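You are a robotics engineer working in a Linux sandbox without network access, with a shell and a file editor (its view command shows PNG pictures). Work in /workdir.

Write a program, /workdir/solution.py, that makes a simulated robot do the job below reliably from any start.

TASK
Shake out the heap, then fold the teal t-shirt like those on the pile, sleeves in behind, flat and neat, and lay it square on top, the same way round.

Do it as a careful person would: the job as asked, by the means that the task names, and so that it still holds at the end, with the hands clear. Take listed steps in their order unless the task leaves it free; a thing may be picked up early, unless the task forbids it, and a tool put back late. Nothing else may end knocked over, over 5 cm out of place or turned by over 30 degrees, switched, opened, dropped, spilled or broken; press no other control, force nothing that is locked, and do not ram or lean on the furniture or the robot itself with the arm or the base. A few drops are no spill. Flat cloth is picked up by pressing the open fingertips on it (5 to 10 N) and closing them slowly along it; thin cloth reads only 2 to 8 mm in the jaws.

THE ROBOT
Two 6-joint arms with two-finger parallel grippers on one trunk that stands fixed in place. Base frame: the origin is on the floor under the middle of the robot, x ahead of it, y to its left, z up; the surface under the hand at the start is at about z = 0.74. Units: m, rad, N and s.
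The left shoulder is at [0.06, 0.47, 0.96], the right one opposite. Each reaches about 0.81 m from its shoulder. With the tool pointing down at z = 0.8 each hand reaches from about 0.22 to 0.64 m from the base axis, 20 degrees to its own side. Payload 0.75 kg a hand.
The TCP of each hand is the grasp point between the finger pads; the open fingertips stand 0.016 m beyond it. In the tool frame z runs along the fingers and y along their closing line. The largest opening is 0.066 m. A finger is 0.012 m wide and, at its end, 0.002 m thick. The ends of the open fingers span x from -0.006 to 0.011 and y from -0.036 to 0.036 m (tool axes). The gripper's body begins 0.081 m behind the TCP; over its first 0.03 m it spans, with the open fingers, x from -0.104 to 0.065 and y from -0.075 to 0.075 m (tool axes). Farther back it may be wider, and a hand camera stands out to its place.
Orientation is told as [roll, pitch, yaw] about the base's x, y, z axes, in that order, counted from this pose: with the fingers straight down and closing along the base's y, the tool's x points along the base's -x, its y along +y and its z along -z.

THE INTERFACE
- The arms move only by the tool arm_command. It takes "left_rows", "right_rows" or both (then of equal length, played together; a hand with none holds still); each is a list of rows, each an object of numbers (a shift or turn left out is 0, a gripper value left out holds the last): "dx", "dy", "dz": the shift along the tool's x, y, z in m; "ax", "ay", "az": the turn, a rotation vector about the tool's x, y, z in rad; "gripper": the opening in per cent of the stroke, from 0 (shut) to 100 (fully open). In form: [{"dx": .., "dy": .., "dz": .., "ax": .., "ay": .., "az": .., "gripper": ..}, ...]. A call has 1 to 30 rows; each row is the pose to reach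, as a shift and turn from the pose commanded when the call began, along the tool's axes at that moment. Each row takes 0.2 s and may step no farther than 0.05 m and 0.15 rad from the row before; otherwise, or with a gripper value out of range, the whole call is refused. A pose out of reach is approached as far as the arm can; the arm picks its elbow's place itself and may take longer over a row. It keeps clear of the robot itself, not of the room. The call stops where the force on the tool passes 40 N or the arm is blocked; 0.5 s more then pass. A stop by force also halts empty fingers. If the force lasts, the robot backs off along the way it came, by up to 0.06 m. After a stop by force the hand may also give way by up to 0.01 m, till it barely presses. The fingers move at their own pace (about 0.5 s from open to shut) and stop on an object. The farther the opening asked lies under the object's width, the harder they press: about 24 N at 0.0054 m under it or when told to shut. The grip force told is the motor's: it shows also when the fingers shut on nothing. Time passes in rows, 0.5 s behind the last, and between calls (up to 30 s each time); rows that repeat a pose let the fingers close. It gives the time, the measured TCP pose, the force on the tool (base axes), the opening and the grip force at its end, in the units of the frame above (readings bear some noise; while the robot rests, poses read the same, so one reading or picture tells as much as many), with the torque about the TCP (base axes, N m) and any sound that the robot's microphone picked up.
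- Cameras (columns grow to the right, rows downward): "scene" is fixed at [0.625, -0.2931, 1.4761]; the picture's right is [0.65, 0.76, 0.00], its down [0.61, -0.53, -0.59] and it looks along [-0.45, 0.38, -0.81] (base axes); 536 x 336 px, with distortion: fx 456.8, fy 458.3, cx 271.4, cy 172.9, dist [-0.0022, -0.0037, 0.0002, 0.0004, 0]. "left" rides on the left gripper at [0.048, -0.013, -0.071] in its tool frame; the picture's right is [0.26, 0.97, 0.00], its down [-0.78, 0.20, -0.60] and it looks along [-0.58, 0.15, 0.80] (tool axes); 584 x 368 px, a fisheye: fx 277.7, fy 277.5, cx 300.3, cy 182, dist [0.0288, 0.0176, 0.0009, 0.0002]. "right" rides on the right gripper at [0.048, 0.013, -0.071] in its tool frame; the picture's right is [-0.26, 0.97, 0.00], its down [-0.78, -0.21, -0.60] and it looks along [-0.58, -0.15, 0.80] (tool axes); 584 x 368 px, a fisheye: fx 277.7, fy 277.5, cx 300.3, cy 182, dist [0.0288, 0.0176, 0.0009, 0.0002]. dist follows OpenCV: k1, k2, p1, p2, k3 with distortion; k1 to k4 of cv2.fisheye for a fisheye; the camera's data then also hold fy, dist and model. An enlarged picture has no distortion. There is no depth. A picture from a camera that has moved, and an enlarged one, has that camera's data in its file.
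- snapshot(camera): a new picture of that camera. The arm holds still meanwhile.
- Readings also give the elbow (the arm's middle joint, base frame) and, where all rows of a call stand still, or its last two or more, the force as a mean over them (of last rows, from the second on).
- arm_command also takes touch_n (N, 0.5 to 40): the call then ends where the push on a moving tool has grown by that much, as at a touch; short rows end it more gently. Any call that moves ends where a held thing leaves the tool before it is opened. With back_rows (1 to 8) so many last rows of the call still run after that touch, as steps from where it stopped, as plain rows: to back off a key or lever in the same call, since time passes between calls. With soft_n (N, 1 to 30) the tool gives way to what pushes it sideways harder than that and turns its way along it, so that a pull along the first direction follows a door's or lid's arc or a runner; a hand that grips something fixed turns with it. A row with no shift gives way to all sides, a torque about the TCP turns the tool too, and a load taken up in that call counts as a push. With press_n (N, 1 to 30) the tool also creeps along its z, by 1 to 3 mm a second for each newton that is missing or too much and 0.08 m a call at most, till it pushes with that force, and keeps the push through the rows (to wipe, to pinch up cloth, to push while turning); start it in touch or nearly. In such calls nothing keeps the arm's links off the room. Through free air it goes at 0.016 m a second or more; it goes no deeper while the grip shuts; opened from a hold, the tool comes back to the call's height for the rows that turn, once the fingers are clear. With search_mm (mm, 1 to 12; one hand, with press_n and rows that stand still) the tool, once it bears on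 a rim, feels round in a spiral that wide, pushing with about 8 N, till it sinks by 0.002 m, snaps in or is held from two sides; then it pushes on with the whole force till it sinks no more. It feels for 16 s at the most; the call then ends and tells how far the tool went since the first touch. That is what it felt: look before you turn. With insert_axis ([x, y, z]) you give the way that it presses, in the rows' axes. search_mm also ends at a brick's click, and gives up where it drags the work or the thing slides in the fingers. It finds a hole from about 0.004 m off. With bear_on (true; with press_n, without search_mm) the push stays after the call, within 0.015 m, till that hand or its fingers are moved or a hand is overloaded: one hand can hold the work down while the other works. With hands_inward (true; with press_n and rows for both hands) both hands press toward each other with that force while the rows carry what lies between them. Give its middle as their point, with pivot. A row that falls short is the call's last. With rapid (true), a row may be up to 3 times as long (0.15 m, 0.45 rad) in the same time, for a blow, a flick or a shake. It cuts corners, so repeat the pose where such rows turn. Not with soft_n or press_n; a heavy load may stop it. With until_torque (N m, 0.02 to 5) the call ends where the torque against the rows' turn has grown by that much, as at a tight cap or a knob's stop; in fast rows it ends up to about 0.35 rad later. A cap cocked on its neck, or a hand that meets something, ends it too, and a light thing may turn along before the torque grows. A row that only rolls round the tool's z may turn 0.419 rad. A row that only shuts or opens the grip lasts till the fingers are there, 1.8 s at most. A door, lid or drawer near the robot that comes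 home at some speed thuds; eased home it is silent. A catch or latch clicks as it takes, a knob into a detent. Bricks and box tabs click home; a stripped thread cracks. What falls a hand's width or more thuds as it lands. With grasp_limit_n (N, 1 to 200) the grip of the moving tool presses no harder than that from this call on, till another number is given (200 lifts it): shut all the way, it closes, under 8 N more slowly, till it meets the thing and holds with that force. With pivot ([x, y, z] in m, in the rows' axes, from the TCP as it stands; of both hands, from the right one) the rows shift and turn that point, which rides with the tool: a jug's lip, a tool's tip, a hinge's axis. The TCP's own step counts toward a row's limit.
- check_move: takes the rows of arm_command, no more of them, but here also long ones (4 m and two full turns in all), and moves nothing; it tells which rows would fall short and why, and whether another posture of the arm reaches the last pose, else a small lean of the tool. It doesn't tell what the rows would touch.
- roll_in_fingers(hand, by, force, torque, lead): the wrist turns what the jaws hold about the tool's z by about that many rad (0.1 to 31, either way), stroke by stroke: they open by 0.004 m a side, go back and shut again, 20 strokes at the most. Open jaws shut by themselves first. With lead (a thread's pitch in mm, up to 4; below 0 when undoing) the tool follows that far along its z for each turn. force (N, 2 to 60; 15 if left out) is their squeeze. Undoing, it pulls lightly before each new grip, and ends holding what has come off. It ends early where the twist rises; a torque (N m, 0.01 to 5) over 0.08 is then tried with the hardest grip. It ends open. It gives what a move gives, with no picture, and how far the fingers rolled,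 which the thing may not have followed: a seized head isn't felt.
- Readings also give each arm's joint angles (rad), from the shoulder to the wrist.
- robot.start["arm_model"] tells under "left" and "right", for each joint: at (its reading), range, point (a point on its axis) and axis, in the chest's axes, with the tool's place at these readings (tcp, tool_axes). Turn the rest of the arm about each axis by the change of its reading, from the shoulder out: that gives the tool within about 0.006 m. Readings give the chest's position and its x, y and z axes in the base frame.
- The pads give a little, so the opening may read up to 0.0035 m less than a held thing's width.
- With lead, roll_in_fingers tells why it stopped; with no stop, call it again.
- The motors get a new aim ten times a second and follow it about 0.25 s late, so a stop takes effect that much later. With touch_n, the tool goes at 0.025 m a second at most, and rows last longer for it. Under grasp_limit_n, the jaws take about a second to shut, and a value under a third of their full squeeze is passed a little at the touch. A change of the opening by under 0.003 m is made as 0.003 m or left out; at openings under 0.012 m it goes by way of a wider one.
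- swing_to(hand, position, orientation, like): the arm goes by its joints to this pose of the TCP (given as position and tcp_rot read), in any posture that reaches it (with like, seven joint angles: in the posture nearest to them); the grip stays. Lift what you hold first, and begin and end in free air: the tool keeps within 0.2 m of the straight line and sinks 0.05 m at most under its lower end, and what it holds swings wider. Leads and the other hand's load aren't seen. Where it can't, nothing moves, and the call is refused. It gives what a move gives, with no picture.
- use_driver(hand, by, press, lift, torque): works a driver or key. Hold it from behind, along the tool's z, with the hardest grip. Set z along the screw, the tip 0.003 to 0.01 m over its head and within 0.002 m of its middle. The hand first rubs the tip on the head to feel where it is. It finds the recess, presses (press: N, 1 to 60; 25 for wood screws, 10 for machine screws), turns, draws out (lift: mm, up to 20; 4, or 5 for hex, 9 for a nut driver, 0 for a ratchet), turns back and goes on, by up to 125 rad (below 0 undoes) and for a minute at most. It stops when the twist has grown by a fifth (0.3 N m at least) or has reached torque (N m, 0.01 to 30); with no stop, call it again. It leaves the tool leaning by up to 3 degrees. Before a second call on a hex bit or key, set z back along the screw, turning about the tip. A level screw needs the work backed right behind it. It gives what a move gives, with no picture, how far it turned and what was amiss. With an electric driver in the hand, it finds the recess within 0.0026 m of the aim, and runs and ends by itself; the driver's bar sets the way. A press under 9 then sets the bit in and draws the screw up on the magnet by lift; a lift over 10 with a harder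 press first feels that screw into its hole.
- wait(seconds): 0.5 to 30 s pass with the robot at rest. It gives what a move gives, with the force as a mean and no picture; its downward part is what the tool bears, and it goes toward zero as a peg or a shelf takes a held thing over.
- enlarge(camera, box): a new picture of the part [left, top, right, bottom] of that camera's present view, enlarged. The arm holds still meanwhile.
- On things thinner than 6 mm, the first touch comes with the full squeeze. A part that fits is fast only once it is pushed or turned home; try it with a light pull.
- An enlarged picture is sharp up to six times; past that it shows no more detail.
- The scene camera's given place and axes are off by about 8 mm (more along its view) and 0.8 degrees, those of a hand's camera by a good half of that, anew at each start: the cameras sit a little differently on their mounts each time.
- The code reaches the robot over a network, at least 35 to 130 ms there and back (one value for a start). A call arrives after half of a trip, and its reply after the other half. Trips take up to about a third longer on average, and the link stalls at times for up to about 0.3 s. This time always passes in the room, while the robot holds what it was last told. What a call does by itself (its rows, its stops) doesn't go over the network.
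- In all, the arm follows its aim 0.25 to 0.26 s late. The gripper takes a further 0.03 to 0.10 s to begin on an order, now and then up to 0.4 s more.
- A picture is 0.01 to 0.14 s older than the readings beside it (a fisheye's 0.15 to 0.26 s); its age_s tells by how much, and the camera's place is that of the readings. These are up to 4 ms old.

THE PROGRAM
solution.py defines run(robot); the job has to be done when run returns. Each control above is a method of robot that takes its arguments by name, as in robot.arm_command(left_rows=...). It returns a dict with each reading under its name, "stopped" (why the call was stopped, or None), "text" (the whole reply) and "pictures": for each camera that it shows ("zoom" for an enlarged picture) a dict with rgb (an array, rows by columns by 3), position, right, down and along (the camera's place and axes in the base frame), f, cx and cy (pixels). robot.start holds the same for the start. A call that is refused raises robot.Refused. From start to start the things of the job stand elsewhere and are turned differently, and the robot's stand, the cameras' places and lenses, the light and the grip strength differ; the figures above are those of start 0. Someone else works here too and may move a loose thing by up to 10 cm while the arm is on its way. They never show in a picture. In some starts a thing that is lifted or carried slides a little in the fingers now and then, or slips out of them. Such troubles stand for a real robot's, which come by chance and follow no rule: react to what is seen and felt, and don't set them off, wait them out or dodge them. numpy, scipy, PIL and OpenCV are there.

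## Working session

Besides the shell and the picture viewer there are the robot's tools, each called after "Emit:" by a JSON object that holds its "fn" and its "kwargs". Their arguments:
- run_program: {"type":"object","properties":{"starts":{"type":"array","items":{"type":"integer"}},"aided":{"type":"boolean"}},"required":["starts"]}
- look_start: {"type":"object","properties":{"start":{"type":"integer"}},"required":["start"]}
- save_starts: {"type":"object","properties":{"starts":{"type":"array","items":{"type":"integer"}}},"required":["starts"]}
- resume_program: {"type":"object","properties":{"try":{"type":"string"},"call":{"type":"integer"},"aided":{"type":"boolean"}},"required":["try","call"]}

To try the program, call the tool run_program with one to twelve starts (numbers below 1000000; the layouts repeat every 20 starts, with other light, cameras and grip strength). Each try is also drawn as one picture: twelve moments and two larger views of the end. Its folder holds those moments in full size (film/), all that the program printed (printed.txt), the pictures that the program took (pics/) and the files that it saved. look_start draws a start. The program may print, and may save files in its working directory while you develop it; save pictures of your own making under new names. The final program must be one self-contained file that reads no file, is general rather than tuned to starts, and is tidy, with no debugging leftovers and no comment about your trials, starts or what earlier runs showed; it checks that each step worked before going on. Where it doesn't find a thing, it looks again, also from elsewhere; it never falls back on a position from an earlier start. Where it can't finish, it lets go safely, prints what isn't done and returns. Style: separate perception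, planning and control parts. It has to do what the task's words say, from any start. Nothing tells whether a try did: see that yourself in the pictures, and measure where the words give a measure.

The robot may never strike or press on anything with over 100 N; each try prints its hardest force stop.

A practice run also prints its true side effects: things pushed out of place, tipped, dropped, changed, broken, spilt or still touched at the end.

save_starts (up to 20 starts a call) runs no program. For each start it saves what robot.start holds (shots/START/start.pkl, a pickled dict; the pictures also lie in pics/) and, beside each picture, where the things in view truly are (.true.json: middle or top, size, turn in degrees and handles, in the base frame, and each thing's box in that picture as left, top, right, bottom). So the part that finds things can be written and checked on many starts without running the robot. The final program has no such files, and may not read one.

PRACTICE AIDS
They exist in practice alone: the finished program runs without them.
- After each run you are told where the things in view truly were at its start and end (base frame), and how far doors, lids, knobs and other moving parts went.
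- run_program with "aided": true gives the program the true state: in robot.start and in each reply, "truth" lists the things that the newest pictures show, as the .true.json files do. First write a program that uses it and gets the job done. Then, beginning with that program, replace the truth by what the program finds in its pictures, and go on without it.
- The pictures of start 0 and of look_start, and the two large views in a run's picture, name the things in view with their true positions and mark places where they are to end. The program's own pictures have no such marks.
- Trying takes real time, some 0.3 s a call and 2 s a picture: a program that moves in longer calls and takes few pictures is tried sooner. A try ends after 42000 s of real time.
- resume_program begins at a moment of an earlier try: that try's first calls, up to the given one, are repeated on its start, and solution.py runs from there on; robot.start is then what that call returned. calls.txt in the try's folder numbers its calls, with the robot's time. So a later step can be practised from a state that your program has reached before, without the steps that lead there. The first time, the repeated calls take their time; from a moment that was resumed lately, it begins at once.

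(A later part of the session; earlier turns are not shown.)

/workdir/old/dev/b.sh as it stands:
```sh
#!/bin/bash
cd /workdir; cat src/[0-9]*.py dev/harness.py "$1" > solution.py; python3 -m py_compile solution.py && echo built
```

```bash
cd /workdir && cat src/40_control.py src/45_hands.py
```

```text
# ======================================================================================
# Control
# ======================================================================================

FRICTION_LAG = np.array([0.0034, 0.0107, 0.0075, 0.002, 0.001, 0.006])
STROKE = 0.066


class Arm:
    """What is known of one arm: its calibration, its readings and its last command."""

    def __init__(self, hand):
        self.hand = hand
        self.linkage = LINKAGE[hand]
        self.offsets = np.zeros(6)  # true joint angles less the readings
        self.mount = np.zeros(6)  # turn and shift of the camera on its mount
        self.lag = np.zeros(6)  # how far the joints trail their aim
        self.joints = self.width = self.force = None
        self.command = None  # the commanded pose, in the terms of the readings
        self.sure = False  # whether the command is known rather than guessed
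        self.goal = None  # the true pose that the command stands for

    def read(self, reply):
        self.joints = np.array(reply[self.hand + "_joint angles"])[Linkage.JOINTS]
        self.width = reply[self.hand + "_width"]
        self.force = np.array(reply[self.hand + "_wrist_force"])

    def pose(self):
        return self.linkage.forward(self.joints + self.offsets)

    def tip(self):
        return self.pose()[0]

    def guess_command(self):
        self.command = self.linkage.forward(self.joints - self.linkage.sag(self.joints) + self.lag)
        self.goal = self.pose()

    def commands_for(self, poses):
        """Commands that take the true fingertips through the poses, allowing for sag and friction."""
        previous, commands = self.linkage.inverse(*self.goal), []
        for pose in poses:
            q = self.linkage.inverse(*pose)
            self.lag = np.clip(self.lag + q - previous, -FRICTION_LAG, FRICTION_LAG)
            previous = q
            commands.append(self.linkage.forward(q - self.offsets - self.linkage.sag(q) + self.lag))
        return commands


def step_between(a, b):
    """Shift of the TCP and turn from the pose a to the pose b, along the axes of a."""
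    shift = b[0] - a[0] - TIP * (b[1][:, 2] - a[1][:, 2])
    return a[1].T @ shift, rot_vector(a[1].T @ b[1])


def row_between(a, b):
    return dict(zip(("dx", "dy", "dz", "ax", "ay", "az"), map(float, np.concatenate(step_between(a, b)))))


def pose_between(a, b, share):
    return a[0] + share * (b[0] - a[0]), a[1] @ rot_about(share * step_between(a, b)[1])


def sample_paths(arms, paths, speed, turn_rate):
    """Poses, one a row, that lead the fingertips of the hands through their waypoints in step.

    A waypoint is (fingertip position, tool axes); axes of None keep those before.
    """
    fine = {}
    for hand, waypoints in paths.items():
        tip, axes = arms[hand].goal
        fine[hand] = [(tip, axes)]
        for next_tip, next_axes in waypoints:
            next_axes = axes if next_axes is None else next_axes
            turn = rot_vector(axes.T @ next_axes)
            for share in np.linspace(0, 1, 13 if len(waypoints) < 6 else 5)[1:]:
                point = tip + share * (next_tip - tip)
                fine[hand].append((point, LINKAGE[hand].lean_to_reach(point, axes @ rot_about(turn * share))))
            tip, axes = np.asarray(next_tip, float), next_axes
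    cost = np.max([[max(np.linalg.norm(b[0] - a[0]) / speed,
                        np.linalg.norm(rot_vector(a[1].T @ b[1])) / turn_rate)
                    for a, b in zip(poses, poses[1:])] for poses in fine.values()], axis=0)
    clock = np.append(0, np.cumsum(cost + 1e-9))
    count = max(1, int(np.ceil(clock[-1] / 0.2)))
    places = np.interp(np.arange(1, count + 1) / count * clock[-1], clock, np.arange(len(clock)))
    spans = np.minimum(places.astype(int), len(clock) - 2)
    return {hand: [pose_between(poses[i], poses[i + 1], place - i) for i, place in zip(spans, places)]
            for hand, poses in fine.items()}


class Body:
    """Moves the hands in true base coordinates."""

    def __init__(self, robot):
        self.robot = robot
        self.arms = {hand: Arm(hand) for hand in HANDS}
        self.read(robot.start)
        for arm in self.arms.values():
            arm.guess_command()

    def read(self, reply):
        for arm in self.arms.values():
            arm.read(reply)

    def send(self, rows, **options):
        """Plays rows; tells whether they ran to their end."""
        try:
            reply = self.robot.arm_command(**{hand + "_rows": r for hand, r in rows.items()}, **options)
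        except self.robot.Refused as refusal:
            raise Trouble("a move was refused") from refusal
        self.read(reply)
        whole = not reply["stopped"] and "as far as the arm can" not in reply["text"]
        exact = whole and "press_n" not in options
        for hand in rows:
            arm = self.arms[hand]
            if not (exact and arm.sure):
                arm.guess_command()
            arm.sure = exact and (arm.sure or arm.tip()[2] > TABLE_Z + 0.015)
        return whole

    def play(self, poses, opening=None, rapid=False):
        """Takes the hands through the poses, one a row; a step too long for a row is split."""
        waiting = {hand: self.arms[hand].commands_for(path) for hand, path in poses.items()}
        longest = np.array([0.049, 0.147]) * (3 if rapid else 1)
        while any(waiting.values()):
            rows = {hand: [] for hand in poses}
            origins = {hand: self.arms[hand].command for hand in poses}
            for _ in range(30):
                if not any(waiting.values()):
                    break
                parts = int(np.ceil(1e-6 + max(
                    np.max(np.linalg.norm(step_between(self.arms[hand].command, queue[0]), axis=1) / longest)
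                    for hand, queue in waiting.items())))
                for hand, queue in waiting.items():
                    arm = self.arms[hand]
                    arm.command = queue.pop(0) if parts == 1 else pose_between(arm.command, queue[0], 1 / parts)
                    rows[hand].append(row_between(origins[hand], arm.command))
            for hand in poses:
                self.arms[hand].goal = poses[hand][-1]
                if opening and hand in opening:
                    rows[hand][0]["gripper"] = 100 * opening[hand] / STROKE
            if not self.send(rows, **({"rapid": True} if rapid else {})):
                raise Trouble("an arm was stopped on its way")

    def move(self, paths, speed=0.2, opening=None, rest=0):
        """Leads the fingertips through waypoints, both hands in step, and rests for some rows."""
        rapid = speed > 0.22
        poses = sample_paths(self.arms, paths, speed, 1.9 if rapid else 0.64)
        self.play({hand: path + [path[-1]] * rest for hand, path in poses.items()}, opening, rapid)

    def travel(self, goals, opening=None, rest=0):
        """Brisk move of empty hands, each by its joints to one pose, never lower than its ends."""
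        paths = {}
        for hand, (tip, axes) in goals.items():
            linkage, start = LINKAGE[hand], self.arms[hand].goal
            ends = linkage.inverse(*start), linkage.inverse(tip, linkage.lean_to_reach(tip, axes))
            paths[hand] = [linkage.forward(q) for q in np.linspace(*ends, 9)[1:]]
            for point, _ in paths[hand]:
                point[2] = max(point[2], min(tip[2], start[0][2]))
        self.move(paths, 0.5, opening, rest)

    def grip(self, hands, width, **options):
        self.send({hand: [{"gripper": 100 * width / STROKE}] for hand in hands}, **options)

    def play_gripping(self, poses, widths):
        """Takes the hands through a few close poses, one a row, each with its own opening."""
        rows = {}
        for hand, path in poses.items():
            arm = self.arms[hand]
            commands = arm.commands_for(path)
            rows[hand] = [dict(row_between(arm.command, command), gripper=100 * width / STROKE)
                          for command, width in zip(commands, widths)]
            arm.command, arm.goal = commands[-1], path[-1]
        self.send(rows)

    def bend_elbows(self):
        """Swings back an arm whose elbow has passed through the straight."""
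        for hand, arm in self.arms.items():
            if arm.joints[2] < 0.35:
                tip, axes = parked(hand)
                with contextlib.suppress(self.robot.Refused):
                    self.read(self.robot.swing_to(
                        hand=hand, position=(tip + TIP * UP).tolist(), orientation=[0.0, 0.0, 0.0],
                        like=np.insert(arm.linkage.inverse(tip, axes), 2, 0.0).tolist()))
                arm.sure = False
                arm.guess_command()

    def picture(self, hand, box=None):
        arm = self.arms[hand]
        if box:
            view = View(hand, arm.joints, self.robot.enlarge(camera=hand, box=box)["pictures"]["zoom"])
        else:
            view = View(hand, arm.joints, self.robot.snapshot(camera=hand)["pictures"][hand])
        view.place(arm.offsets, arm.mount)
        return view


class Eyes:
    """Takes the pictures and keeps track of the pile."""

    POSTURES = np.array([
        [0.70, 0.32, 0.86, 0.10, 1.87, 0.66], [0.23, -0.34, 1.33, 0.37, 1.85, 1.88],
        [0.72, 0.50, 1.16, -0.44, 1.21, 2.50], [0.48, 0.62, 1.00, 0.69, 1.43, -0.11],
        [0.95, 0.30, 1.50, -0.46, 0.90, -0.78], [0.57, 0.27, 1.32, 0.00, 1.30, -2.31],
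        [0.34, -0.09, 1.80, -0.38, 0.92, -2.00], [0.10, 0.00, 1.40, 0.00, 1.60, -0.60]])
    OVERLOOK = {"left": np.array([0.475, -0.158, 0.866, 0.736, 1.536, 2.192]),
                "right": np.array([0.672, -0.209, 0.859, 0.451, 1.609, 2.305])}

    def __init__(self, body):
        self.body, self.clear, self.pile = body, {}, None

    def calibrate(self):
        """Finds how the arms and their cameras truly stand, from views of the table."""
        body, views = self.body, []
        body.travel({hand: parked(hand) for hand in HANDS})
        for hand in HANDS:
            own = []
            for joints in [self.OVERLOOK[hand], *self.POSTURES]:
                body.travel({hand: LINKAGE[hand].forward(joints)}, rest=3)
                own.append(body.picture(hand))
            body.travel({hand: parked(hand)})
            self.clear[hand] = clear_of_fingers(own)
            for view in own:
                view.clear = self.clear[hand]
            views += own
        errors, agreeing = calibrate(views)
        for hand, arm in body.arms.items():
            arm.offsets, arm.mount = errors[hand]
            arm.goal = arm.pose()
        return agreeing

    def overlook(self, swing=0.0):
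        """Both hands rise for a view of the whole table; the pile is found anew if it lies free."""
        self.body.travel({hand: LINKAGE[hand].forward(self.OVERLOOK[hand] + [swing, 0, 0, 0, 0, 0]) for hand in HANDS},
                         {hand: STROKE for hand in HANDS}, rest=2)
        views = [self.body.picture(hand) for hand in HANDS]
        for view in views:
            view.clear = self.clear[view.hand]
        self.pile = find_pile(views, self.pile) or self.pile
        return views

    def close_up(self, views, outline, height, pile=None):
        """Enlarged views of what lies within the outline, and the cloth that they show."""
        low, high = outline.min(0) - 0.025, outline.max(0) + 0.025
        corners = np.array([above((x, y), height) for x in (low[0], high[0]) for y in (low[1], high[1])])
        enlarged = [self.body.picture(view.hand, view.box_around(corners)) for view in views]
        for close, wide in zip(enlarged, views):
            close.share_clear(wide)
        return enlarged, find_cloth(enlarged, Grid((low[0], high[0]), (low[1], high[1]), 0.001), height, pile)

    def look(self, height=0.004):
        """Close views of the shirt and the cloth in them; looks from elsewhere if it doesn't show."""
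        for swing in (0.0, 0.25, -0.25):
            views = self.overlook(swing)
            rough = self.pile and find_cloth(views, TABLE, height, self.pile)
            if rough:
                views, cloth = self.close_up(views, rough.outline, height, self.pile)
                if cloth:
                    return views, cloth
        raise Trouble("the shirt or the pile is not to be seen")


class Hands:
    """Handles cloth."""

    SQUEEZE, PRESS = 25, 8.0  # N
    OPENING = 0.033  # before a pinch
    EMPTY, THIN, LAYERS = 0.0007, 0.0052, 0.004  # jaw widths: on nothing, at most on one tip, at least on a folded side

    def __init__(self, body):
        self.body = body

    def empty(self, hands):
        return [hand for hand in hands if self.body.arms[hand].width < self.EMPTY]

    def check_held(self, hands):
        if self.empty(hands):
            raise Trouble("the cloth is not in the fingers")

    def touch_down(self, grips, thickness):
        """Lowers the fingertips at their (point, axes) till each bears on the cloth with some newtons."""
        gives = {hand: LINKAGE[hand].give(point) for hand, (point, _) in grips.items()}
        heights = {hand: thickness - 5 * give for hand, give in gives.items()}
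        for _ in range(4):
            self.body.move({hand: [(above(grips[hand][0], height), grips[hand][1])] for hand, height in heights.items()}, 0.15)
            missing = {hand: self.PRESS - self.body.arms[hand].force[2] for hand in heights}
            heights = {hand: height - min(0.001 + missing[hand] * gives[hand], 0.009)
                       for hand, height in heights.items() if missing[hand] > 3.5}
            if not heights:
                return

    def pinch(self, grips, middle, thickness=0.003):
        """Presses the open fingertips on the cloth and shuts them slowly; a hand that misses tries nearer the middle."""
        for _ in range(3):
            self.body.travel({hand: (above(point, 0.06), axes) for hand, (point, axes) in grips.items()},
                             {hand: self.OPENING for hand in grips})
            self.touch_down(grips, thickness)
            self.body.grip(grips, 0.0, grasp_limit_n=self.SQUEEZE)
            grips = {hand: (grips[hand][0] + 0.007 * unit(middle - grips[hand][0]), grips[hand][1])
                     for hand in self.empty(grips)}
            if not grips:
                return
        raise Trouble("the cloth could not be pinched")

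    def open_on_table(self, hands):
        """Undoes a pinch: the fingertips open along the table and smooth out the pleat."""
        poses = {hand: self.body.arms[hand].goal for hand in hands}
        self.body.play_gripping({hand: [(tip - 0.0011 * UP * (row % 2), axes) for row in range(1, 5)]
                                 for hand, (tip, axes) in poses.items()}, np.linspace(0.01, self.OPENING + 0.003, 4))
        self.body.move({hand: [(above(tip, 0.08), axes)] for hand, (tip, axes) in poses.items()})

    def set_down(self, grips):
        self.touch_down(grips, 0.002)
        self.open_on_table(grips)

    def shake(self, hands, stroke, times):
        poses = {}
        for hand in hands:
            tip, axes = self.body.arms[hand].goal
            poses[hand] = [(tip - UP * drop, LINKAGE[hand].lean_to_reach(tip - UP * drop, axes))
                           for drop in [stroke, stroke, 0, 0] * times]
        self.body.play(poses, rapid=True)

    def stretch(self, most):
        """Draws the hands apart till the cloth between them is taut; gives their distance."""
        arms = self.body.arms
        apart = unit((arms["left"].goal[0] - arms["right"].goal[0]) * [1, 1, 0])
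        self.body.play({hand: [(arm.goal[0] + 0.008 * OUTER[hand] * apart, arm.goal[1])] * 2
                        for hand, arm in arms.items()})
        self.body.send({hand: [row_between(arm.command, (arm.command[0] + OUTER[hand] * apart * way, arm.command[1]))
                               for way in np.linspace(0, most / 2, 5)[1:]] for hand, arm in arms.items()}, touch_n=4)
        for arm in arms.values():
            arm.guess_command()
        self.check_held(HANDS)
        return float(np.linalg.norm(arms["left"].tip() - arms["right"].tip()))

    def take_tip(self, points, middle):
        """The right hand pinches the first of the points where the cloth is thin, else the last."""
        for point in points:
            self.pinch({"right": (point, pinch_pose("right", point, outward("right", point))[1])}, middle, 0.005)
            if self.body.arms["right"].width < self.THIN or point is points[-1]:
                return
            self.open_on_table(["right"])

    def hang_out(self):
        """The right hand lifts what it holds, shakes it and draws it out long; gives where it lets go."""
        def pose(x, y, height):
            return above((x, y), height), tool_axes(outward("right", (x, y)))

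        start, end = self.body.arms["right"].goal[0][:2], np.array([0.42, -0.505])
        self.body.move({"right": [pose(*(start + [0.42, -0.1]) / 2, 0.3), pose(0.42, -0.1, 0.66)]}, 0.4)
        self.shake(["right"], 0.1, 2)
        self.check_held(["right"])
        self.body.move({"right": [pose(0.42, 0.0, 0.56), pose(0.42, -0.28, 0.23), pose(0.42, -0.5, 0.025)]}, 0.3)
        self.set_down({"right": (end, pose(*end, 0)[1])})
        return end

    def take(self, lay, middle):
        self.pinch({hand: (point, lay.grips[hand][1]) for hand, point in lay.points.items()}, middle)

    def lay_out(self, lay):
        """Both hands lift what they hold, stretch and shake it and lay it out."""
        def follow(waypoints, speed, rest=0):
            self.body.move({hand: [poses[hand] for poses in waypoints] for hand in HANDS}, speed, rest=rest)

        lay.span = min(lay.span, 0.42 if lay.hold == "ends" else 0.23)
        follow(lay.lift(), 0.35, rest=1)
        lay.span = self.stretch(0.14 if lay.hold == "ends" else 0.08) - 0.005
        self.shake(HANDS, 0.07, 1 if lay.hold == "hem" else 2)
        follow(lay.descent(), 0.3)
        self.check_held(HANDS)
        self.set_down(lay.landing())

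    def lead(self, strokes, middle):
        self.pinch({stroke.hand: (stroke.start, stroke.axes[0]) for stroke in strokes}, middle)
        self.body.move({stroke.hand: stroke.over() for stroke in strokes}, 0.15, rest=1)
        self.check_held([stroke.hand for stroke in strokes])

    def pull(self, strokes, middle):
        self.lead(strokes, middle)
        self.set_down({stroke.hand: (stroke.end, stroke.axes[1]) for stroke in strokes})

    def roll(self, stroke, middle):
        hand = stroke.hand
        self.lead([stroke], middle)
        self.body.move({hand: stroke.off()}, 0.08, {hand: 0.025})
        self.body.travel({hand: (above((0.4, 0.3 * OUTER[hand]), 0.21), tool_axes(0.0))})

    def halve(self, halving, middle):
        self.body.travel({hand: path[0] for hand, path in halving.approach().items()})
        self.pinch(halving.grips(), middle, 0.011)
        self.body.move(halving.up(), 0.15, rest=1)
        self.body.move(halving.over(), 0.15, rest=1)
        self.check_held(HANDS)
        self.body.move(halving.off(), 0.08, {hand: 0.025 for hand in HANDS})
        self.body.travel({hand: path[0] for hand, path in halving.away().items()})

    def clamp(self, carry):
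        """Slides the lower fingers under the folded shirt's sides and shuts the upper ones on all its layers."""
        def work_jaws(widths):
            self.body.play_gripping({hand: [carry.jaws(hand, carry.depth, -0.001, max(width, 0.012)) for width in widths]
                                     for hand in HANDS}, widths)

        wide = carry.OPENING
        self.body.travel({hand: carry.jaws(hand, -0.02, 0.07, wide) for hand in HANDS}, {hand: wide for hand in HANDS})
        self.body.move({hand: [carry.jaws(hand, inside, -0.002, wide) for inside in (-0.02, carry.depth)] for hand in HANDS}, 0.1)
        work_jaws([0.048, 0.036, 0.024, 0.012, 0.0])
        if min(arm.width for arm in self.body.arms.values()) < self.LAYERS:
            work_jaws([0.012, 0.024, 0.036, 0.048, wide])
            carry.depth += 0.008
            self.body.move({hand: [carry.jaws(hand, carry.depth, -0.002, wide)] for hand in HANDS}, 0.1)
            work_jaws([0.048, 0.036, 0.024, 0.012, 0.0])
        self.check_held(HANDS)

    def carry(self, carry):
        self.body.move(carry.together(), 0.12, rest=1)
        self.check_held(HANDS)
        if carry.share < 0.99:
            self.body.move({"right": carry.withdrawal("right", carry.share)}, 0.08, {"right": 0.04})
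            self.body.move({"left": carry.alone()}, 0.12, rest=1)
        hands = ["left"] if carry.share < 0.99 else HANDS
        self.body.move({hand: carry.withdrawal(hand, 1.0) for hand in hands}, 0.08, {hand: 0.04 for hand in hands})

    def let_go(self):
        """Lowers whatever is held to the table, opens the fingers and lifts them clear."""
        arms = self.body.arms
        for arm in arms.values():
            arm.guess_command()
        holding = [hand for hand, arm in arms.items() if self.EMPTY < arm.width < 0.02 and arm.tip()[2] > TABLE_Z + 0.12]
        if holding:
            middle = np.mean([arms[hand].tip() for hand in holding], 0)
            shift = above((0.45, -0.12), 0.1) - middle
            with contextlib.suppress(Trouble):
                if len(holding) == 1:
                    self.body.travel({hand: parked(hand) for hand in HANDS if hand not in holding})
                self.body.move({hand: [(arms[hand].tip() + shift, None)] for hand in holding})
        with contextlib.suppress(Trouble):
            self.body.grip(HANDS, 0.04)
            self.body.bend_elbows()
            self.body.move({hand: [(arm.tip() + 0.08 * UP, None)] for hand, arm in arms.items()})
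```

```bash
cd /workdir && cat src/50_job.py dev/hook.py dev/harness.py dev/b.sh dev/v36.py dev/ld.py dev/xs.py dev/dry.py
```

```text
# ======================================================================================
# The job
# ======================================================================================

class Job:
    def __init__(self, robot):
        self.body = Body(robot)
        self.eyes, self.hands = Eyes(self.body), Hands(self.body)
        self.forget()

    def forget(self):
        self.held = []  # where the hands last let the shirt go
        self.hangs = 0  # how often in a row it hung from one hand
        self.lays = []  # the holds of the two-handed lays tried since then
        self.last = None  # the lay that left the shirt as it lies
        self.pulls = 0  # how often its sleeves were drawn out since that lay

    def hang(self, cloth):
        points, hangs = plan_hang(cloth, self.held, self.eyes.pile), self.hangs
        self.forget()
        if not points:
            raise Trouble("the shirt is out of reach")
        self.hands.take_tip(points, cloth.centre)
        self.held, self.hangs = [self.hands.hang_out()], hangs + 1

    def lay(self, lay, cloth):
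        self.lays.append(lay.hold)
        self.hands.take(lay, cloth.centre)
        self.held, self.hangs, self.last, self.pulls = [], 0, None, 0
        self.hands.lay_out(lay)
        self.held, self.last = lay.left_at(), lay

    def open_further(self, shirt):
        """One more lay or shake, as the way the shirt lies allows."""
        lay = None
        if (self.hangs or self.lays) and len(self.lays) < 12:
            lay = plan_lay(shirt, self.eyes.pile, self.last)
            if lay is None and self.hangs >= 2 and len(self.held) == 1:
                lay = plan_diagonal(shirt.cloth, self.held[0], self.eyes.pile)
        if lay and all(lay.grips.values()):
            self.lay(lay, shirt.cloth)
        else:
            self.hang(shirt.cloth)

    def draw_out_sleeves(self, shirt, sides):
        """Frees the sleeves that lie tucked under, then draws both cuffs apart."""
        self.pulls += 1
        cloth = shirt.cloth
        for side in sides:
            self.hands.roll(plan_trail(cloth, follow_side(cloth, shirt.flat, side), side, self.eyes.pile), cloth.centre)
            cloth = self.eyes.look(0.006)[1]
        self.hands.pull([plan_pull(cloth, shirt.flat, side, self.eyes.pile) for side in SIDES], cloth.centre)

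    def lies_smooth(self, shirt):
        if not (self.last and self.last.hold == "hem"):
            return False
        return shirt.is_smooth(0.85 if self.lays.count("hem") < 3 and not self.pulls else 0.7, 0.5 if self.pulls else 0.7)

    def spread(self):
        """Shakes the shirt out and lays it face down, collar to the robot, sleeves out; gives the look at it."""
        for _ in range(40):
            try:
                shirt = Shirt(*self.eyes.look(), self.last and self.last.collar)
                tucked = [side for side in SIDES if shirt.sleeve_out(side) < (0.8 if self.pulls < 2 else 0.6)]
                if not self.lies_smooth(shirt) or (tucked and self.pulls >= 3):
                    self.open_further(shirt)
                elif tucked:
                    self.draw_out_sleeves(shirt, tucked)
                else:
                    return shirt
            except Trouble:
                self.hands.let_go()
        raise Trouble("the shirt does not lie flat")

    def fold_sides(self, shirt):
        """Folds the flanks and then the sleeves onto the back; gives the strip that this leaves."""
        cloth, frame = shirt.cloth, shirt.flat
        for side in SIDES:
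            self.hands.roll(plan_flank(cloth, frame, side, self.eyes.pile), cloth.centre)
        for side in SIDES:
            cloth = self.eyes.look(0.008)[1]
            if side == SIDES[0]:
                frame = follow_collar(cloth, frame)
            self.hands.roll(plan_sleeve(cloth, frame, side, self.eyes.pile), cloth.centre)
        cloth = self.eyes.look(0.008)[1]
        return cloth, Strip(cloth, frame)

    def fold_in_half(self, cloth, strip):
        self.hands.halve(Halving(cloth, strip), cloth.centre)
        return Packet(self.eyes.look(0.02)[1], -strip.axes[0])

    def stack(self, packet):
        pile = self.eyes.pile
        carry = Carry(packet, pile)
        self.hands.clamp(carry)
        self.hands.carry(carry)
        views = self.eyes.overlook()
        return Packet(self.eyes.close_up(views, pile.corners(0.04), pile.height + 0.022)[1], pile.axes[0])

    def do(self):
        self.eyes.calibrate()
        self.stack(self.fold_in_half(*self.fold_sides(self.spread())))


def run(robot):
    job = Job(robot)
    try:
        job.do()
    except Trouble as trouble:
        job.hands.let_go()
        print(f"Not done: {trouble}.")


# ---- development hooks ----
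import resource
JOB=[None]
def _wrap(cls,name,before=None,after=None):
    f=getattr(cls,name)
    def g(self,*a,**k):
        if before: before(self,*a,**k)
        o=f(self,*a,**k)
        if after: after(self,o,*a,**k)
        return o
    setattr(cls,name,g)
def R(): return JOB[0].body.robot
def r3(x): return np.round(np.array(x,float),3).tolist()
def save_state():
    j=JOB[0]; r=j.body.robot
    pickle.dump({'arms':{h:{k:v for k,v in a.__dict__.items() if k!='linkage'} for h,a in j.body.arms.items()},'clear':j.eyes.clear,'pile':j.eyes.pile and j.eyes.pile.__dict__,
        'job':{k:(v.__dict__ if k=='last' and v else v) for k,v in j.__dict__.items() if k not in('body','eyes','hands')},'keep':KEEP},open(f'state_{r.n}.pkl','wb'))
KEEP={}
def load_job(robot,run,n):
    d=pickle.load(open(f'/workdir/runs/{run}/state_{n}.pkl','rb')); j=Job.__new__(Job); b=j.body=Body.__new__(Body); b.robot=Rec(robot,n); b.arms={h:Arm(h) for h in HANDS}
    for h in HANDS: b.arms[h].__dict__.update(d['arms'][h])
    j.eyes,j.hands=Eyes(b),Hands(b); j.eyes.clear=d['clear']; j.eyes.pile=Block.__new__(Block); j.eyes.pile.__dict__.update(d['pile']); j.__dict__.update(d['job']); KEEP.update(d['keep']); JOB[0]=j
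    if j.__dict__.get('last'): l=Lay.__new__(Lay); l.__dict__.update(j.last); j.last=l
    return j
def _closeup(self,o,views,outline,height,pile=None):
    r=R(); V,c=o; t=r.shirt() or {}; p=self.pile
    pickle.dump(([v.__dict__ for v in V],list(r.things.values()),dict(wide=[v.__dict__ for v in views],outline=outline,height=height,pile=p.__dict__,on_pile=pile is None)),open(f'views_{r.n:03d}.pkl','wb'))
    r.note('LOOK',r.n,'area',c and round(c.area,4),'pile',r3([*p.origin,np.degrees(p.angle),p.length,p.width,p.height]),'truth',[t.get(k) for k in('lies_open','top_z','neck')],[(x['centre'][:2],x['yaw']) for k,x in r.things.items() if k.startswith('folded')],'rss',resource.getrusage(0).ru_maxrss//1024)
    save_state()
_wrap(Eyes,'close_up',after=_closeup)
_wrap(Eyes,'calibrate',after=lambda s,o:R().note('CAL',o,[r3(a.offsets) for a in s.body.arms.values()]))
_wrap(Shirt,'__init__',after=lambda s,o,*a:JOB[0] and R().note('SHIRT flat',s.lies_flat,'hem',s.shows_hem,'yoke',s.shows_yoke,'up',s.face_up,'smooth',s.is_smooth(),'sleeves',r3([s.sleeve_out(k) for k in SIDES]),'score',round(s.yoke.score,2),r3(list(s.yoke.terms.values())),r3(s.yoke.origin),'met',r3(list(s.flat.met.values())),round(s.flat.seams,2),round(s.flat.hem_width,3),r3([*s.flat.origin,s.flat.angle])))
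_wrap(Strip,'__init__',after=lambda s,o,*a:JOB[0] and R().note('STRIP',{k:r3(list(v.values())) for k,v in s.edges.items()},r3(list(s.widths.values())),round(s.length,3)))
_wrap(Hands,'take',before=lambda s,l,m:R().note('LAY',l.hold,{h:r3(p) for h,p in l.points.items()},r3([l.first_angle,l.angle,l.lead,*l.centre]),r3([g[0] for g in l.grips.values()])))
_wrap(Hands,'lay_out',after=lambda s,o,l:R().note('span',round(l.span,3)))
_wrap(Hands,'take_tip',before=lambda s,p,m:R().note('HANG',r3(p)))
_wrap(Hands,'lead',before=lambda s,L,m:R().note('STROKE',*[(l.hand,r3(l.start),r3(l.end),max(h for _,h in l.waypoints)) for l in L]))
_wrap(Packet,'__init__',after=lambda s,o,*a:JOB[0] and R().note('PACKET',r3([*s.origin,np.degrees(s.angle),s.length,s.width]),'fill',r3(s.fill),'out',r3(s.sticks_out),'print',r3(s.print_offset),'overhang',r3(s.overhang(JOB[0].eyes.pile))))
_wrap(Hands,'halve',before=lambda s,l,m:R().note('HALVE',l.half))
_wrap(Hands,'clamp',before=lambda s,c:R().note('CLAMP packet',r3([*c.packet.origin,np.degrees(c.packet.angle),c.packet.length,c.packet.width]),'share',r3(c.share),r3([c.toward['right'],c.first_tilt['left'],c.last_tilt['right']]),[r3(c.edges[h]) for h in HANDS]))
_wrap(Hands,'pinch',after=lambda s,o,g,*a:R().note('pinched',[(r3(s.body.arms[h].tip()),r3(s.body.arms[h].force),s.body.arms[h].width) for h in g]))
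_wrap(Hands,'let_go',before=lambda s:R().note('TROUBLE',traceback.format_exc().strip().split('\n')[-1]))
_wrap(Job,'__init__',after=lambda s,o,r:JOB.__setitem__(0,s))
_wrap(Hands,'clamp',after=lambda s,o,c:R().note('clamped',c.depth,[a.width for a in s.body.arms.values()]))
_wrap(Job,'fold_sides',before=lambda s,sh:KEEP.update(flat=(sh.flat.origin,sh.flat.angle)))
class OutOfTime(Exception): pass
LIMIT=[55*60]
def _limit(s,*a):
    if time.time()-R().t0>LIMIT[0]: raise OutOfTime()
_wrap(Job,'open_further',before=_limit)
def vary(n): pass
_run=run
def run(robot):
    r=Rec(robot); vary(int(os.getcwd().split('start')[-1].split('_')[0]))
    try: _run(r)
    except OutOfTime: r.note('OUT OF TIME')
    except Exception: r.note('CRASH',traceback.format_exc()); raise
    r.note('END',r.clock,list(r.things.values()))


# ---- development harness ----
import os, pickle, time, json, traceback
np.set_printoptions(precision=3, suppress=True, linewidth=200)
class Rec:
    def __init__(s, robot, n0=0):
        s._r=robot; s.start=robot.start; s.Refused=robot.Refused; s.n=n0; s.f=open('log.txt','w'); s.clock=0; s.t0=time.time(); s.truth=robot.start.get('truth'); s.pf=open('log.pkl','wb'); s.things={}
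    def __getattr__(s,name):
        def f(**k):
            t=time.time(); o=getattr(s._r,name)(**k); s.n+=1; s.clock=o.get('clock',s.clock)
            if o.get('truth'):
                s.truth=o['truth']; s.things.update({x['name']+(str(x['centre'][2]>0.76) if x['name'].startswith('folded') else ''):x for x in s.truth if 'shirt' in x['name']})
            hs=[h for h in HANDS if h+'_rows' in k]
            line=f"{s.n} {name} t={s.clock} real={time.time()-t:.0f} "+' '.join(f"{a}={v}" for a,v in k.items() if 'rows' not in a)+(f" STOP={o['stopped']}" if o.get('stopped') else '')
            for h in hs: line+=f" | {h[0]} n={len(k[h+'_rows'])} {o[h+'_position']} F={o[h+'_wrist_force']} w={o[h+'_width']}"
            extra=[l for l in o['text'].split('\n') if not l.startswith(('clock','left_','right_','chest','left joints','right joints','taken'))]
            s.f.write(line+' '+' ; '.join(extra)+'\n'); s.f.flush()
            pickle.dump((s.n,name,k,{a:v for a,v in o.items() if a not in('pictures','text')}),s.pf); s.pf.flush()
            return o
        return f
    def note(s,*a): s.f.write('  # '+' '.join(str(x) for x in a)+'\n'); s.f.flush()
    def shirt(s):
        return s.things.get('teal t-shirt')
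def checkpoint(obj,body):
    r=body.robot; body.robot=None
    pickle.dump({'arms':{h:{k:v for k,v in a.__dict__.items() if k!='linkage'} for h,a in body.arms.items()},'obj':obj,'tip':True},open(f'state_{r.n}.pkl','wb')); body.robot=r; r.note('checkpoint',r.n)
def restore(robot,run,n):
    d=pickle.load(open(f'/workdir/runs/{run}/state_{n}.pkl','rb')); body=Body.__new__(Body); body.robot=Rec(robot,n); body.arms={h:Arm(h) for h in HANDS}
    for h in HANDS: body.arms[h].__dict__.update(d['arms'][h])
    if not d.get('tip'):
        for a in body.arms.values(): a.command,a.goal=[(p+TIP*R[:,2],R) for p,R in (a.command,a.goal)]
    return body,d['obj']
DG=Grid((0.14,0.94),(-0.68,0.52),0.002)
def mosaic(views,grid=DG,height=0.004):
    acc=0;w=0
    for v in views:
        c,d=v.plan(grid,height); d=(d/300)**4; acc=acc+c*d[...,None]; w=w+d
    return (acc/np.maximum(w,1e-9)[...,None]).astype(np.uint8)
def draw(rgb,grid=DG,pts=(),lines=(),text=''):
    im=np.ascontiguousarray(rgb[...,::-1])
    for x in np.arange(-1,1.2,0.1):
        r,c=np.round(grid.cells([x,x])).astype(int)
        if 0<=r<im.shape[0]: im[r,::8]=255; cv2.putText(im,'%.1f'%x,(0,r),0,0.35,(0,255,255))
        if 0<=c<im.shape[1]: im[::8,c]=255; cv2.putText(im,'%.1f'%x,(c,10),0,0.35,(0,255,255))
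    for L,col in lines: cv2.polylines(im,[np.round(grid.cells(np.array(L)[:,:2])[:,::-1]).astype(np.int32)],True,col,1)
    for p,col in pts: cv2.circle(im,tuple(int(v) for v in grid.cells(np.array(p[:2]))[::-1]),4,col,1 if col!=(0,0,255) else 2)
    cv2.putText(im,text,(25,im.shape[0]-8),0,0.5,(255,255,255)); return im
def truth_pts(r):
    t=r.shirt()
    return [] if not t else [(p,c) for p,c in zip(t['own_corners']+[t['neck']],[(0,255,0),(0,255,0),(255,0,255),(255,0,255),(0,255,255)])]
def save_views(r,views,tag,**k):
    pickle.dump(([v.__dict__ for v in views],r.truth),open(f'views_{r.n:03d}_{tag}.pkl','wb'))
    cv2.imwrite(f'top_{r.n:03d}_{tag}.jpg',draw(mosaic(views),pts=truth_pts(r)+k.get('pts',[]),lines=k.get('lines',()),text=f'{r.n} {tag}'))
def load_views(path):
    D=pickle.load(open(path,'rb')); return mk_views(D[0]),D[1]
def mk_views(L):
    out=[]
    for d in L: v=View.__new__(View); v.__dict__.update(d); out.append(v)
    return out
def load_look(path):
    L,t,x=pickle.load(open(path,'rb')); V=mk_views(L); p=Block.__new__(Block); p.__dict__.update(x['pile']); lo,hi=x['outline'].min(0)-0.025,x['outline'].max(0)+0.025
    c=find_cloth(V,Grid((lo[0],hi[0]),(lo[1],hi[1]),0.001),x['height'],None if x['on_pile'] else p); x['wide']=mk_views(x['wide'])
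    return V,c,p,next((a for a in t if a['name']=='teal t-shirt'),None),x
def enhance(rgb,s=12,k=5):
    g=np.log(rgb[...,1].astype(np.float32)+rgb[...,2]+8); m=is_teal(rgb).astype(np.float32)
    mean=cv2.GaussianBlur(g*m,(0,0),s)/(cv2.GaussianBlur(m,(0,0),s)+1e-3)
    e=np.clip(128+255*k*(g-mean)*0.5,0,255).astype(np.uint8)
    return np.where(m[...,None]>0,e[...,None],rgb)
#!/bin/bash
cd /workdir; cat src/[0-9]*.py dev/harness.py dev/hook.py $1 > solution.py; python3 -m py_compile solution.py && echo built
def vary(n):
    VARIANT.update(flank_at=(-0.385,-0.345)[n%2], cuff=(0.0,0.035)[n//2%2], depth=(0.02,0.028)[n%3==0], trail_top=(0.1,0.1,0.125)[n%3])
import sys,glob
src=''.join(open(f).read() for f in sorted(glob.glob('/workdir/src/[0-9]*.py')))+open('/workdir/dev/harness.py').read()
exec(compile(src,'all','exec'))
# usage: xs.py run : sheet of an experiment's pictures
import cv2,glob,sys,numpy as np
d='/workdir/runs/'+sys.argv[1]; rows=[]
def fit(f,w=480,h=330):
    im=cv2.imread(f); k=min(w/im.shape[1],h/im.shape[0]); im=cv2.resize(im,None,fx=k,fy=k,interpolation=cv2.INTER_AREA); im=(255*(im/255.)**0.7).astype(np.uint8)
    t=np.zeros((h,w,3),np.uint8); t[:im.shape[0],:im.shape[1]]=im; cv2.putText(t,f.split('/')[-1][:-4],(5,20),0,0.6,(0,0,255),2); return t
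tags=sorted({f.split('_')[-2] for f in glob.glob(d+'/x_*_s.png')})
I=[fit(glob.glob(f'{d}/x_*_{t}_{k}.png')[0]) for k in (sys.argv[2] if len(sys.argv)>2 else 'slr') for t in tags if t!='z' and t!='a']
I+=[fit(glob.glob(f'{d}/x_*_z_s.png')[0])]+[fit(f) for f in sorted(glob.glob(d+'/pics/*_zoom.png'),key=lambda f:int(f.split('/')[-1].split('_')[0])) if cv2.imread(f) is not None ][-3:-1]
n=max(3,len(tags)-2)
while len(I)%n: I.append(I[0]*0)
cv2.imwrite('/workdir/m.png',np.vstack([np.hstack(I[i:i+n]) for i in range(0,len(I),n)]))
# dry run of an experiment on the kinematic mock
exec(open('/workdir/dev/mock.py').read().split('def poly_cloth')[0])
exec(open('/workdir/dev/hook.py').read().split('class OutOfTime')[0].split('def _closeup')[0])
exec(open('/workdir/dev/e38.py').read())
class N:
    def note(s,*a): print(*a)
def shot(t): print('shot',t,m.bad[:3]); m.bad.clear()
m=Mock(); R=lambda:N()
V,cl,p,t,x=load_look(f'/workdir/runs/{SRC[0]}/views_{SRC[1]}.pkl'); pk=Packet(cl,np.array([1,0.]))
j=Job(m); j.eyes.pile=p; c=C2(pk,p); experiment(j,c,j.body,c.top); shot('end')
for h in HANDS: print(h,c.pose(h,0,0,0.1,0)[1].round(2).T,c.pose(h,0,0,0.1,0.7)[1].round(2).T)
```

```bash
cd /workdir && dev/b.sh dev/e38.py && python3 dev/dry.py | tail -20
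```

```text
built
clamped [0.005, 0.005]
shot a []
shot b []
reach 5.0
shot c []
shot d []
shot end []
left [[-0.89 -0.46 -0.  ]
 [-0.36  0.7  -0.61]
 [ 0.28 -0.55 -0.79]] [[-0.91  0.11 -0.39]
 [ 0.3   0.83 -0.47]
 [ 0.28 -0.55 -0.79]]
right [[-0.95  0.31 -0.  ]
 [ 0.22  0.68  0.7 ]
 [ 0.22  0.67 -0.71]] [[-0.87 -0.19 -0.45]
 [-0.44  0.72  0.54]
 [ 0.22  0.67 -0.71]]
```

Emit:
{"fn": "resume_program", "kwargs": {"try": "036_start22", "call": 240, "aided": true}}

```text
start 22: the program ran to its end; ended at 372 s after 29 calls; force stops 0; side effects: none; picture: runs/041_start22/film.png
truly, at the start (base frame, m): teal t-shirt middle [0.455, -0.054, 0.771], its own corners (two of the hem, then the upper outer ends) [[0.464, -0.014, 0.741], [0.483, -0.064, 0.742], [0.467, -0.174, 0.741], [0.399, -0.017, 0.741]], the middle of its top edge [0.455, -0.078, 0.783], 20% lying open; folded teal t-shirt middle [0.479, 0.263, 0.771], turned -107.0 degrees; folded teal t-shirt middle [0.489, 0.264, 0.75], turned -109.0 degrees
truly, at the end (base frame, m): teal t-shirt middle [0.446, 0.252, 0.793], its own corners (two of the hem, then the upper outer ends) [[0.497, 0.147, 0.789], [0.424, 0.137, 0.76], [0.428, 0.231, 0.787], [0.462, 0.306, 0.792]], the middle of its top edge [0.498, 0.32, 0.786], 30% lying open
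```

```bash
cd /workdir && grep '#' runs/041_start22/log.txt; python3 dev/xs.py 041_start22
```

```text
  # PACKET [0.561, -0.039, 8.695, 0.235, 0.197] fill 0.983 out 0.017 print 0.001 overhang 0.321
  # P {'ahead': (0.04, 0.03), 'toward': 1.1, 'toward_l': -1.25, 'tl': 0.66, 'tr': 0.78, 'depth': 0.028, 'first': 0.004, 'nosweep': 1.0, 'slack': 0.002, 'aim': 0.0, 'stage': 0.15}
  # clamped [0.0035, 0.0035]
  # a 0.783 [-0.013, -0.0, 0.754] [[-0.111, 0.114, 0.759], [-0.102, -0.113, 0.757], [0.095, -0.099, 0.761], [0.109, 0.084, 0.751]] neck [0.116, 0.001, 0.746]
  # b 0.955 [-0.041, 0.009, 0.841] [[-0.084, 0.122, 0.803], [-0.09, -0.102, 0.809], [0.043, -0.086, 0.742], [0.041, 0.085, 0.744]] neck [0.018, 0.015, 0.88]
  # reach 5.0
  # c 0.958 [-0.051, -0.032, 0.852] [[-0.104, 0.045, 0.903], [-0.039, -0.194, 0.742], [0.091, -0.087, 0.79], [-0.007, 0.088, 0.931]] neck [-0.008, 0.008, 0.876]
  # d 0.958 [-0.052, -0.023, 0.827] [[-0.158, -0.074, 0.765], [-0.045, -0.187, 0.742], [0.091, -0.082, 0.789], [-0.008, 0.09, 0.932]] neck [-0.001, 0.043, 0.865]
  # LOOK 266 area 0.0392 pile [0.485, 0.264, -17.023, 0.21, 0.172, 0.032] truth [0.3, 0.842, [0.498, 0.32, 0.786]] [([0.479, 0.263], -107.0), ([0.489, 0.264], -109.0)] rss 167
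  # PACKET [0.47, 0.228, -49.813, 0.202, 0.26] fill 0.748 out 0.029 print inf overhang 0.117
  # z 0.842 [-0.028, -0.02, 0.793] [[-0.149, -0.094, 0.765], [-0.047, -0.185, 0.742], [0.089, 0.075, 0.786], [-0.022, 0.112, 0.79]] neck [0.002, 0.06, 0.786]
  # END 371.2 [([0.446, 0.252, 0.793], None), ([0.479, 0.263, 0.771], -107.0), ([0.489, 0.264, 0.75], -109.0)]
```

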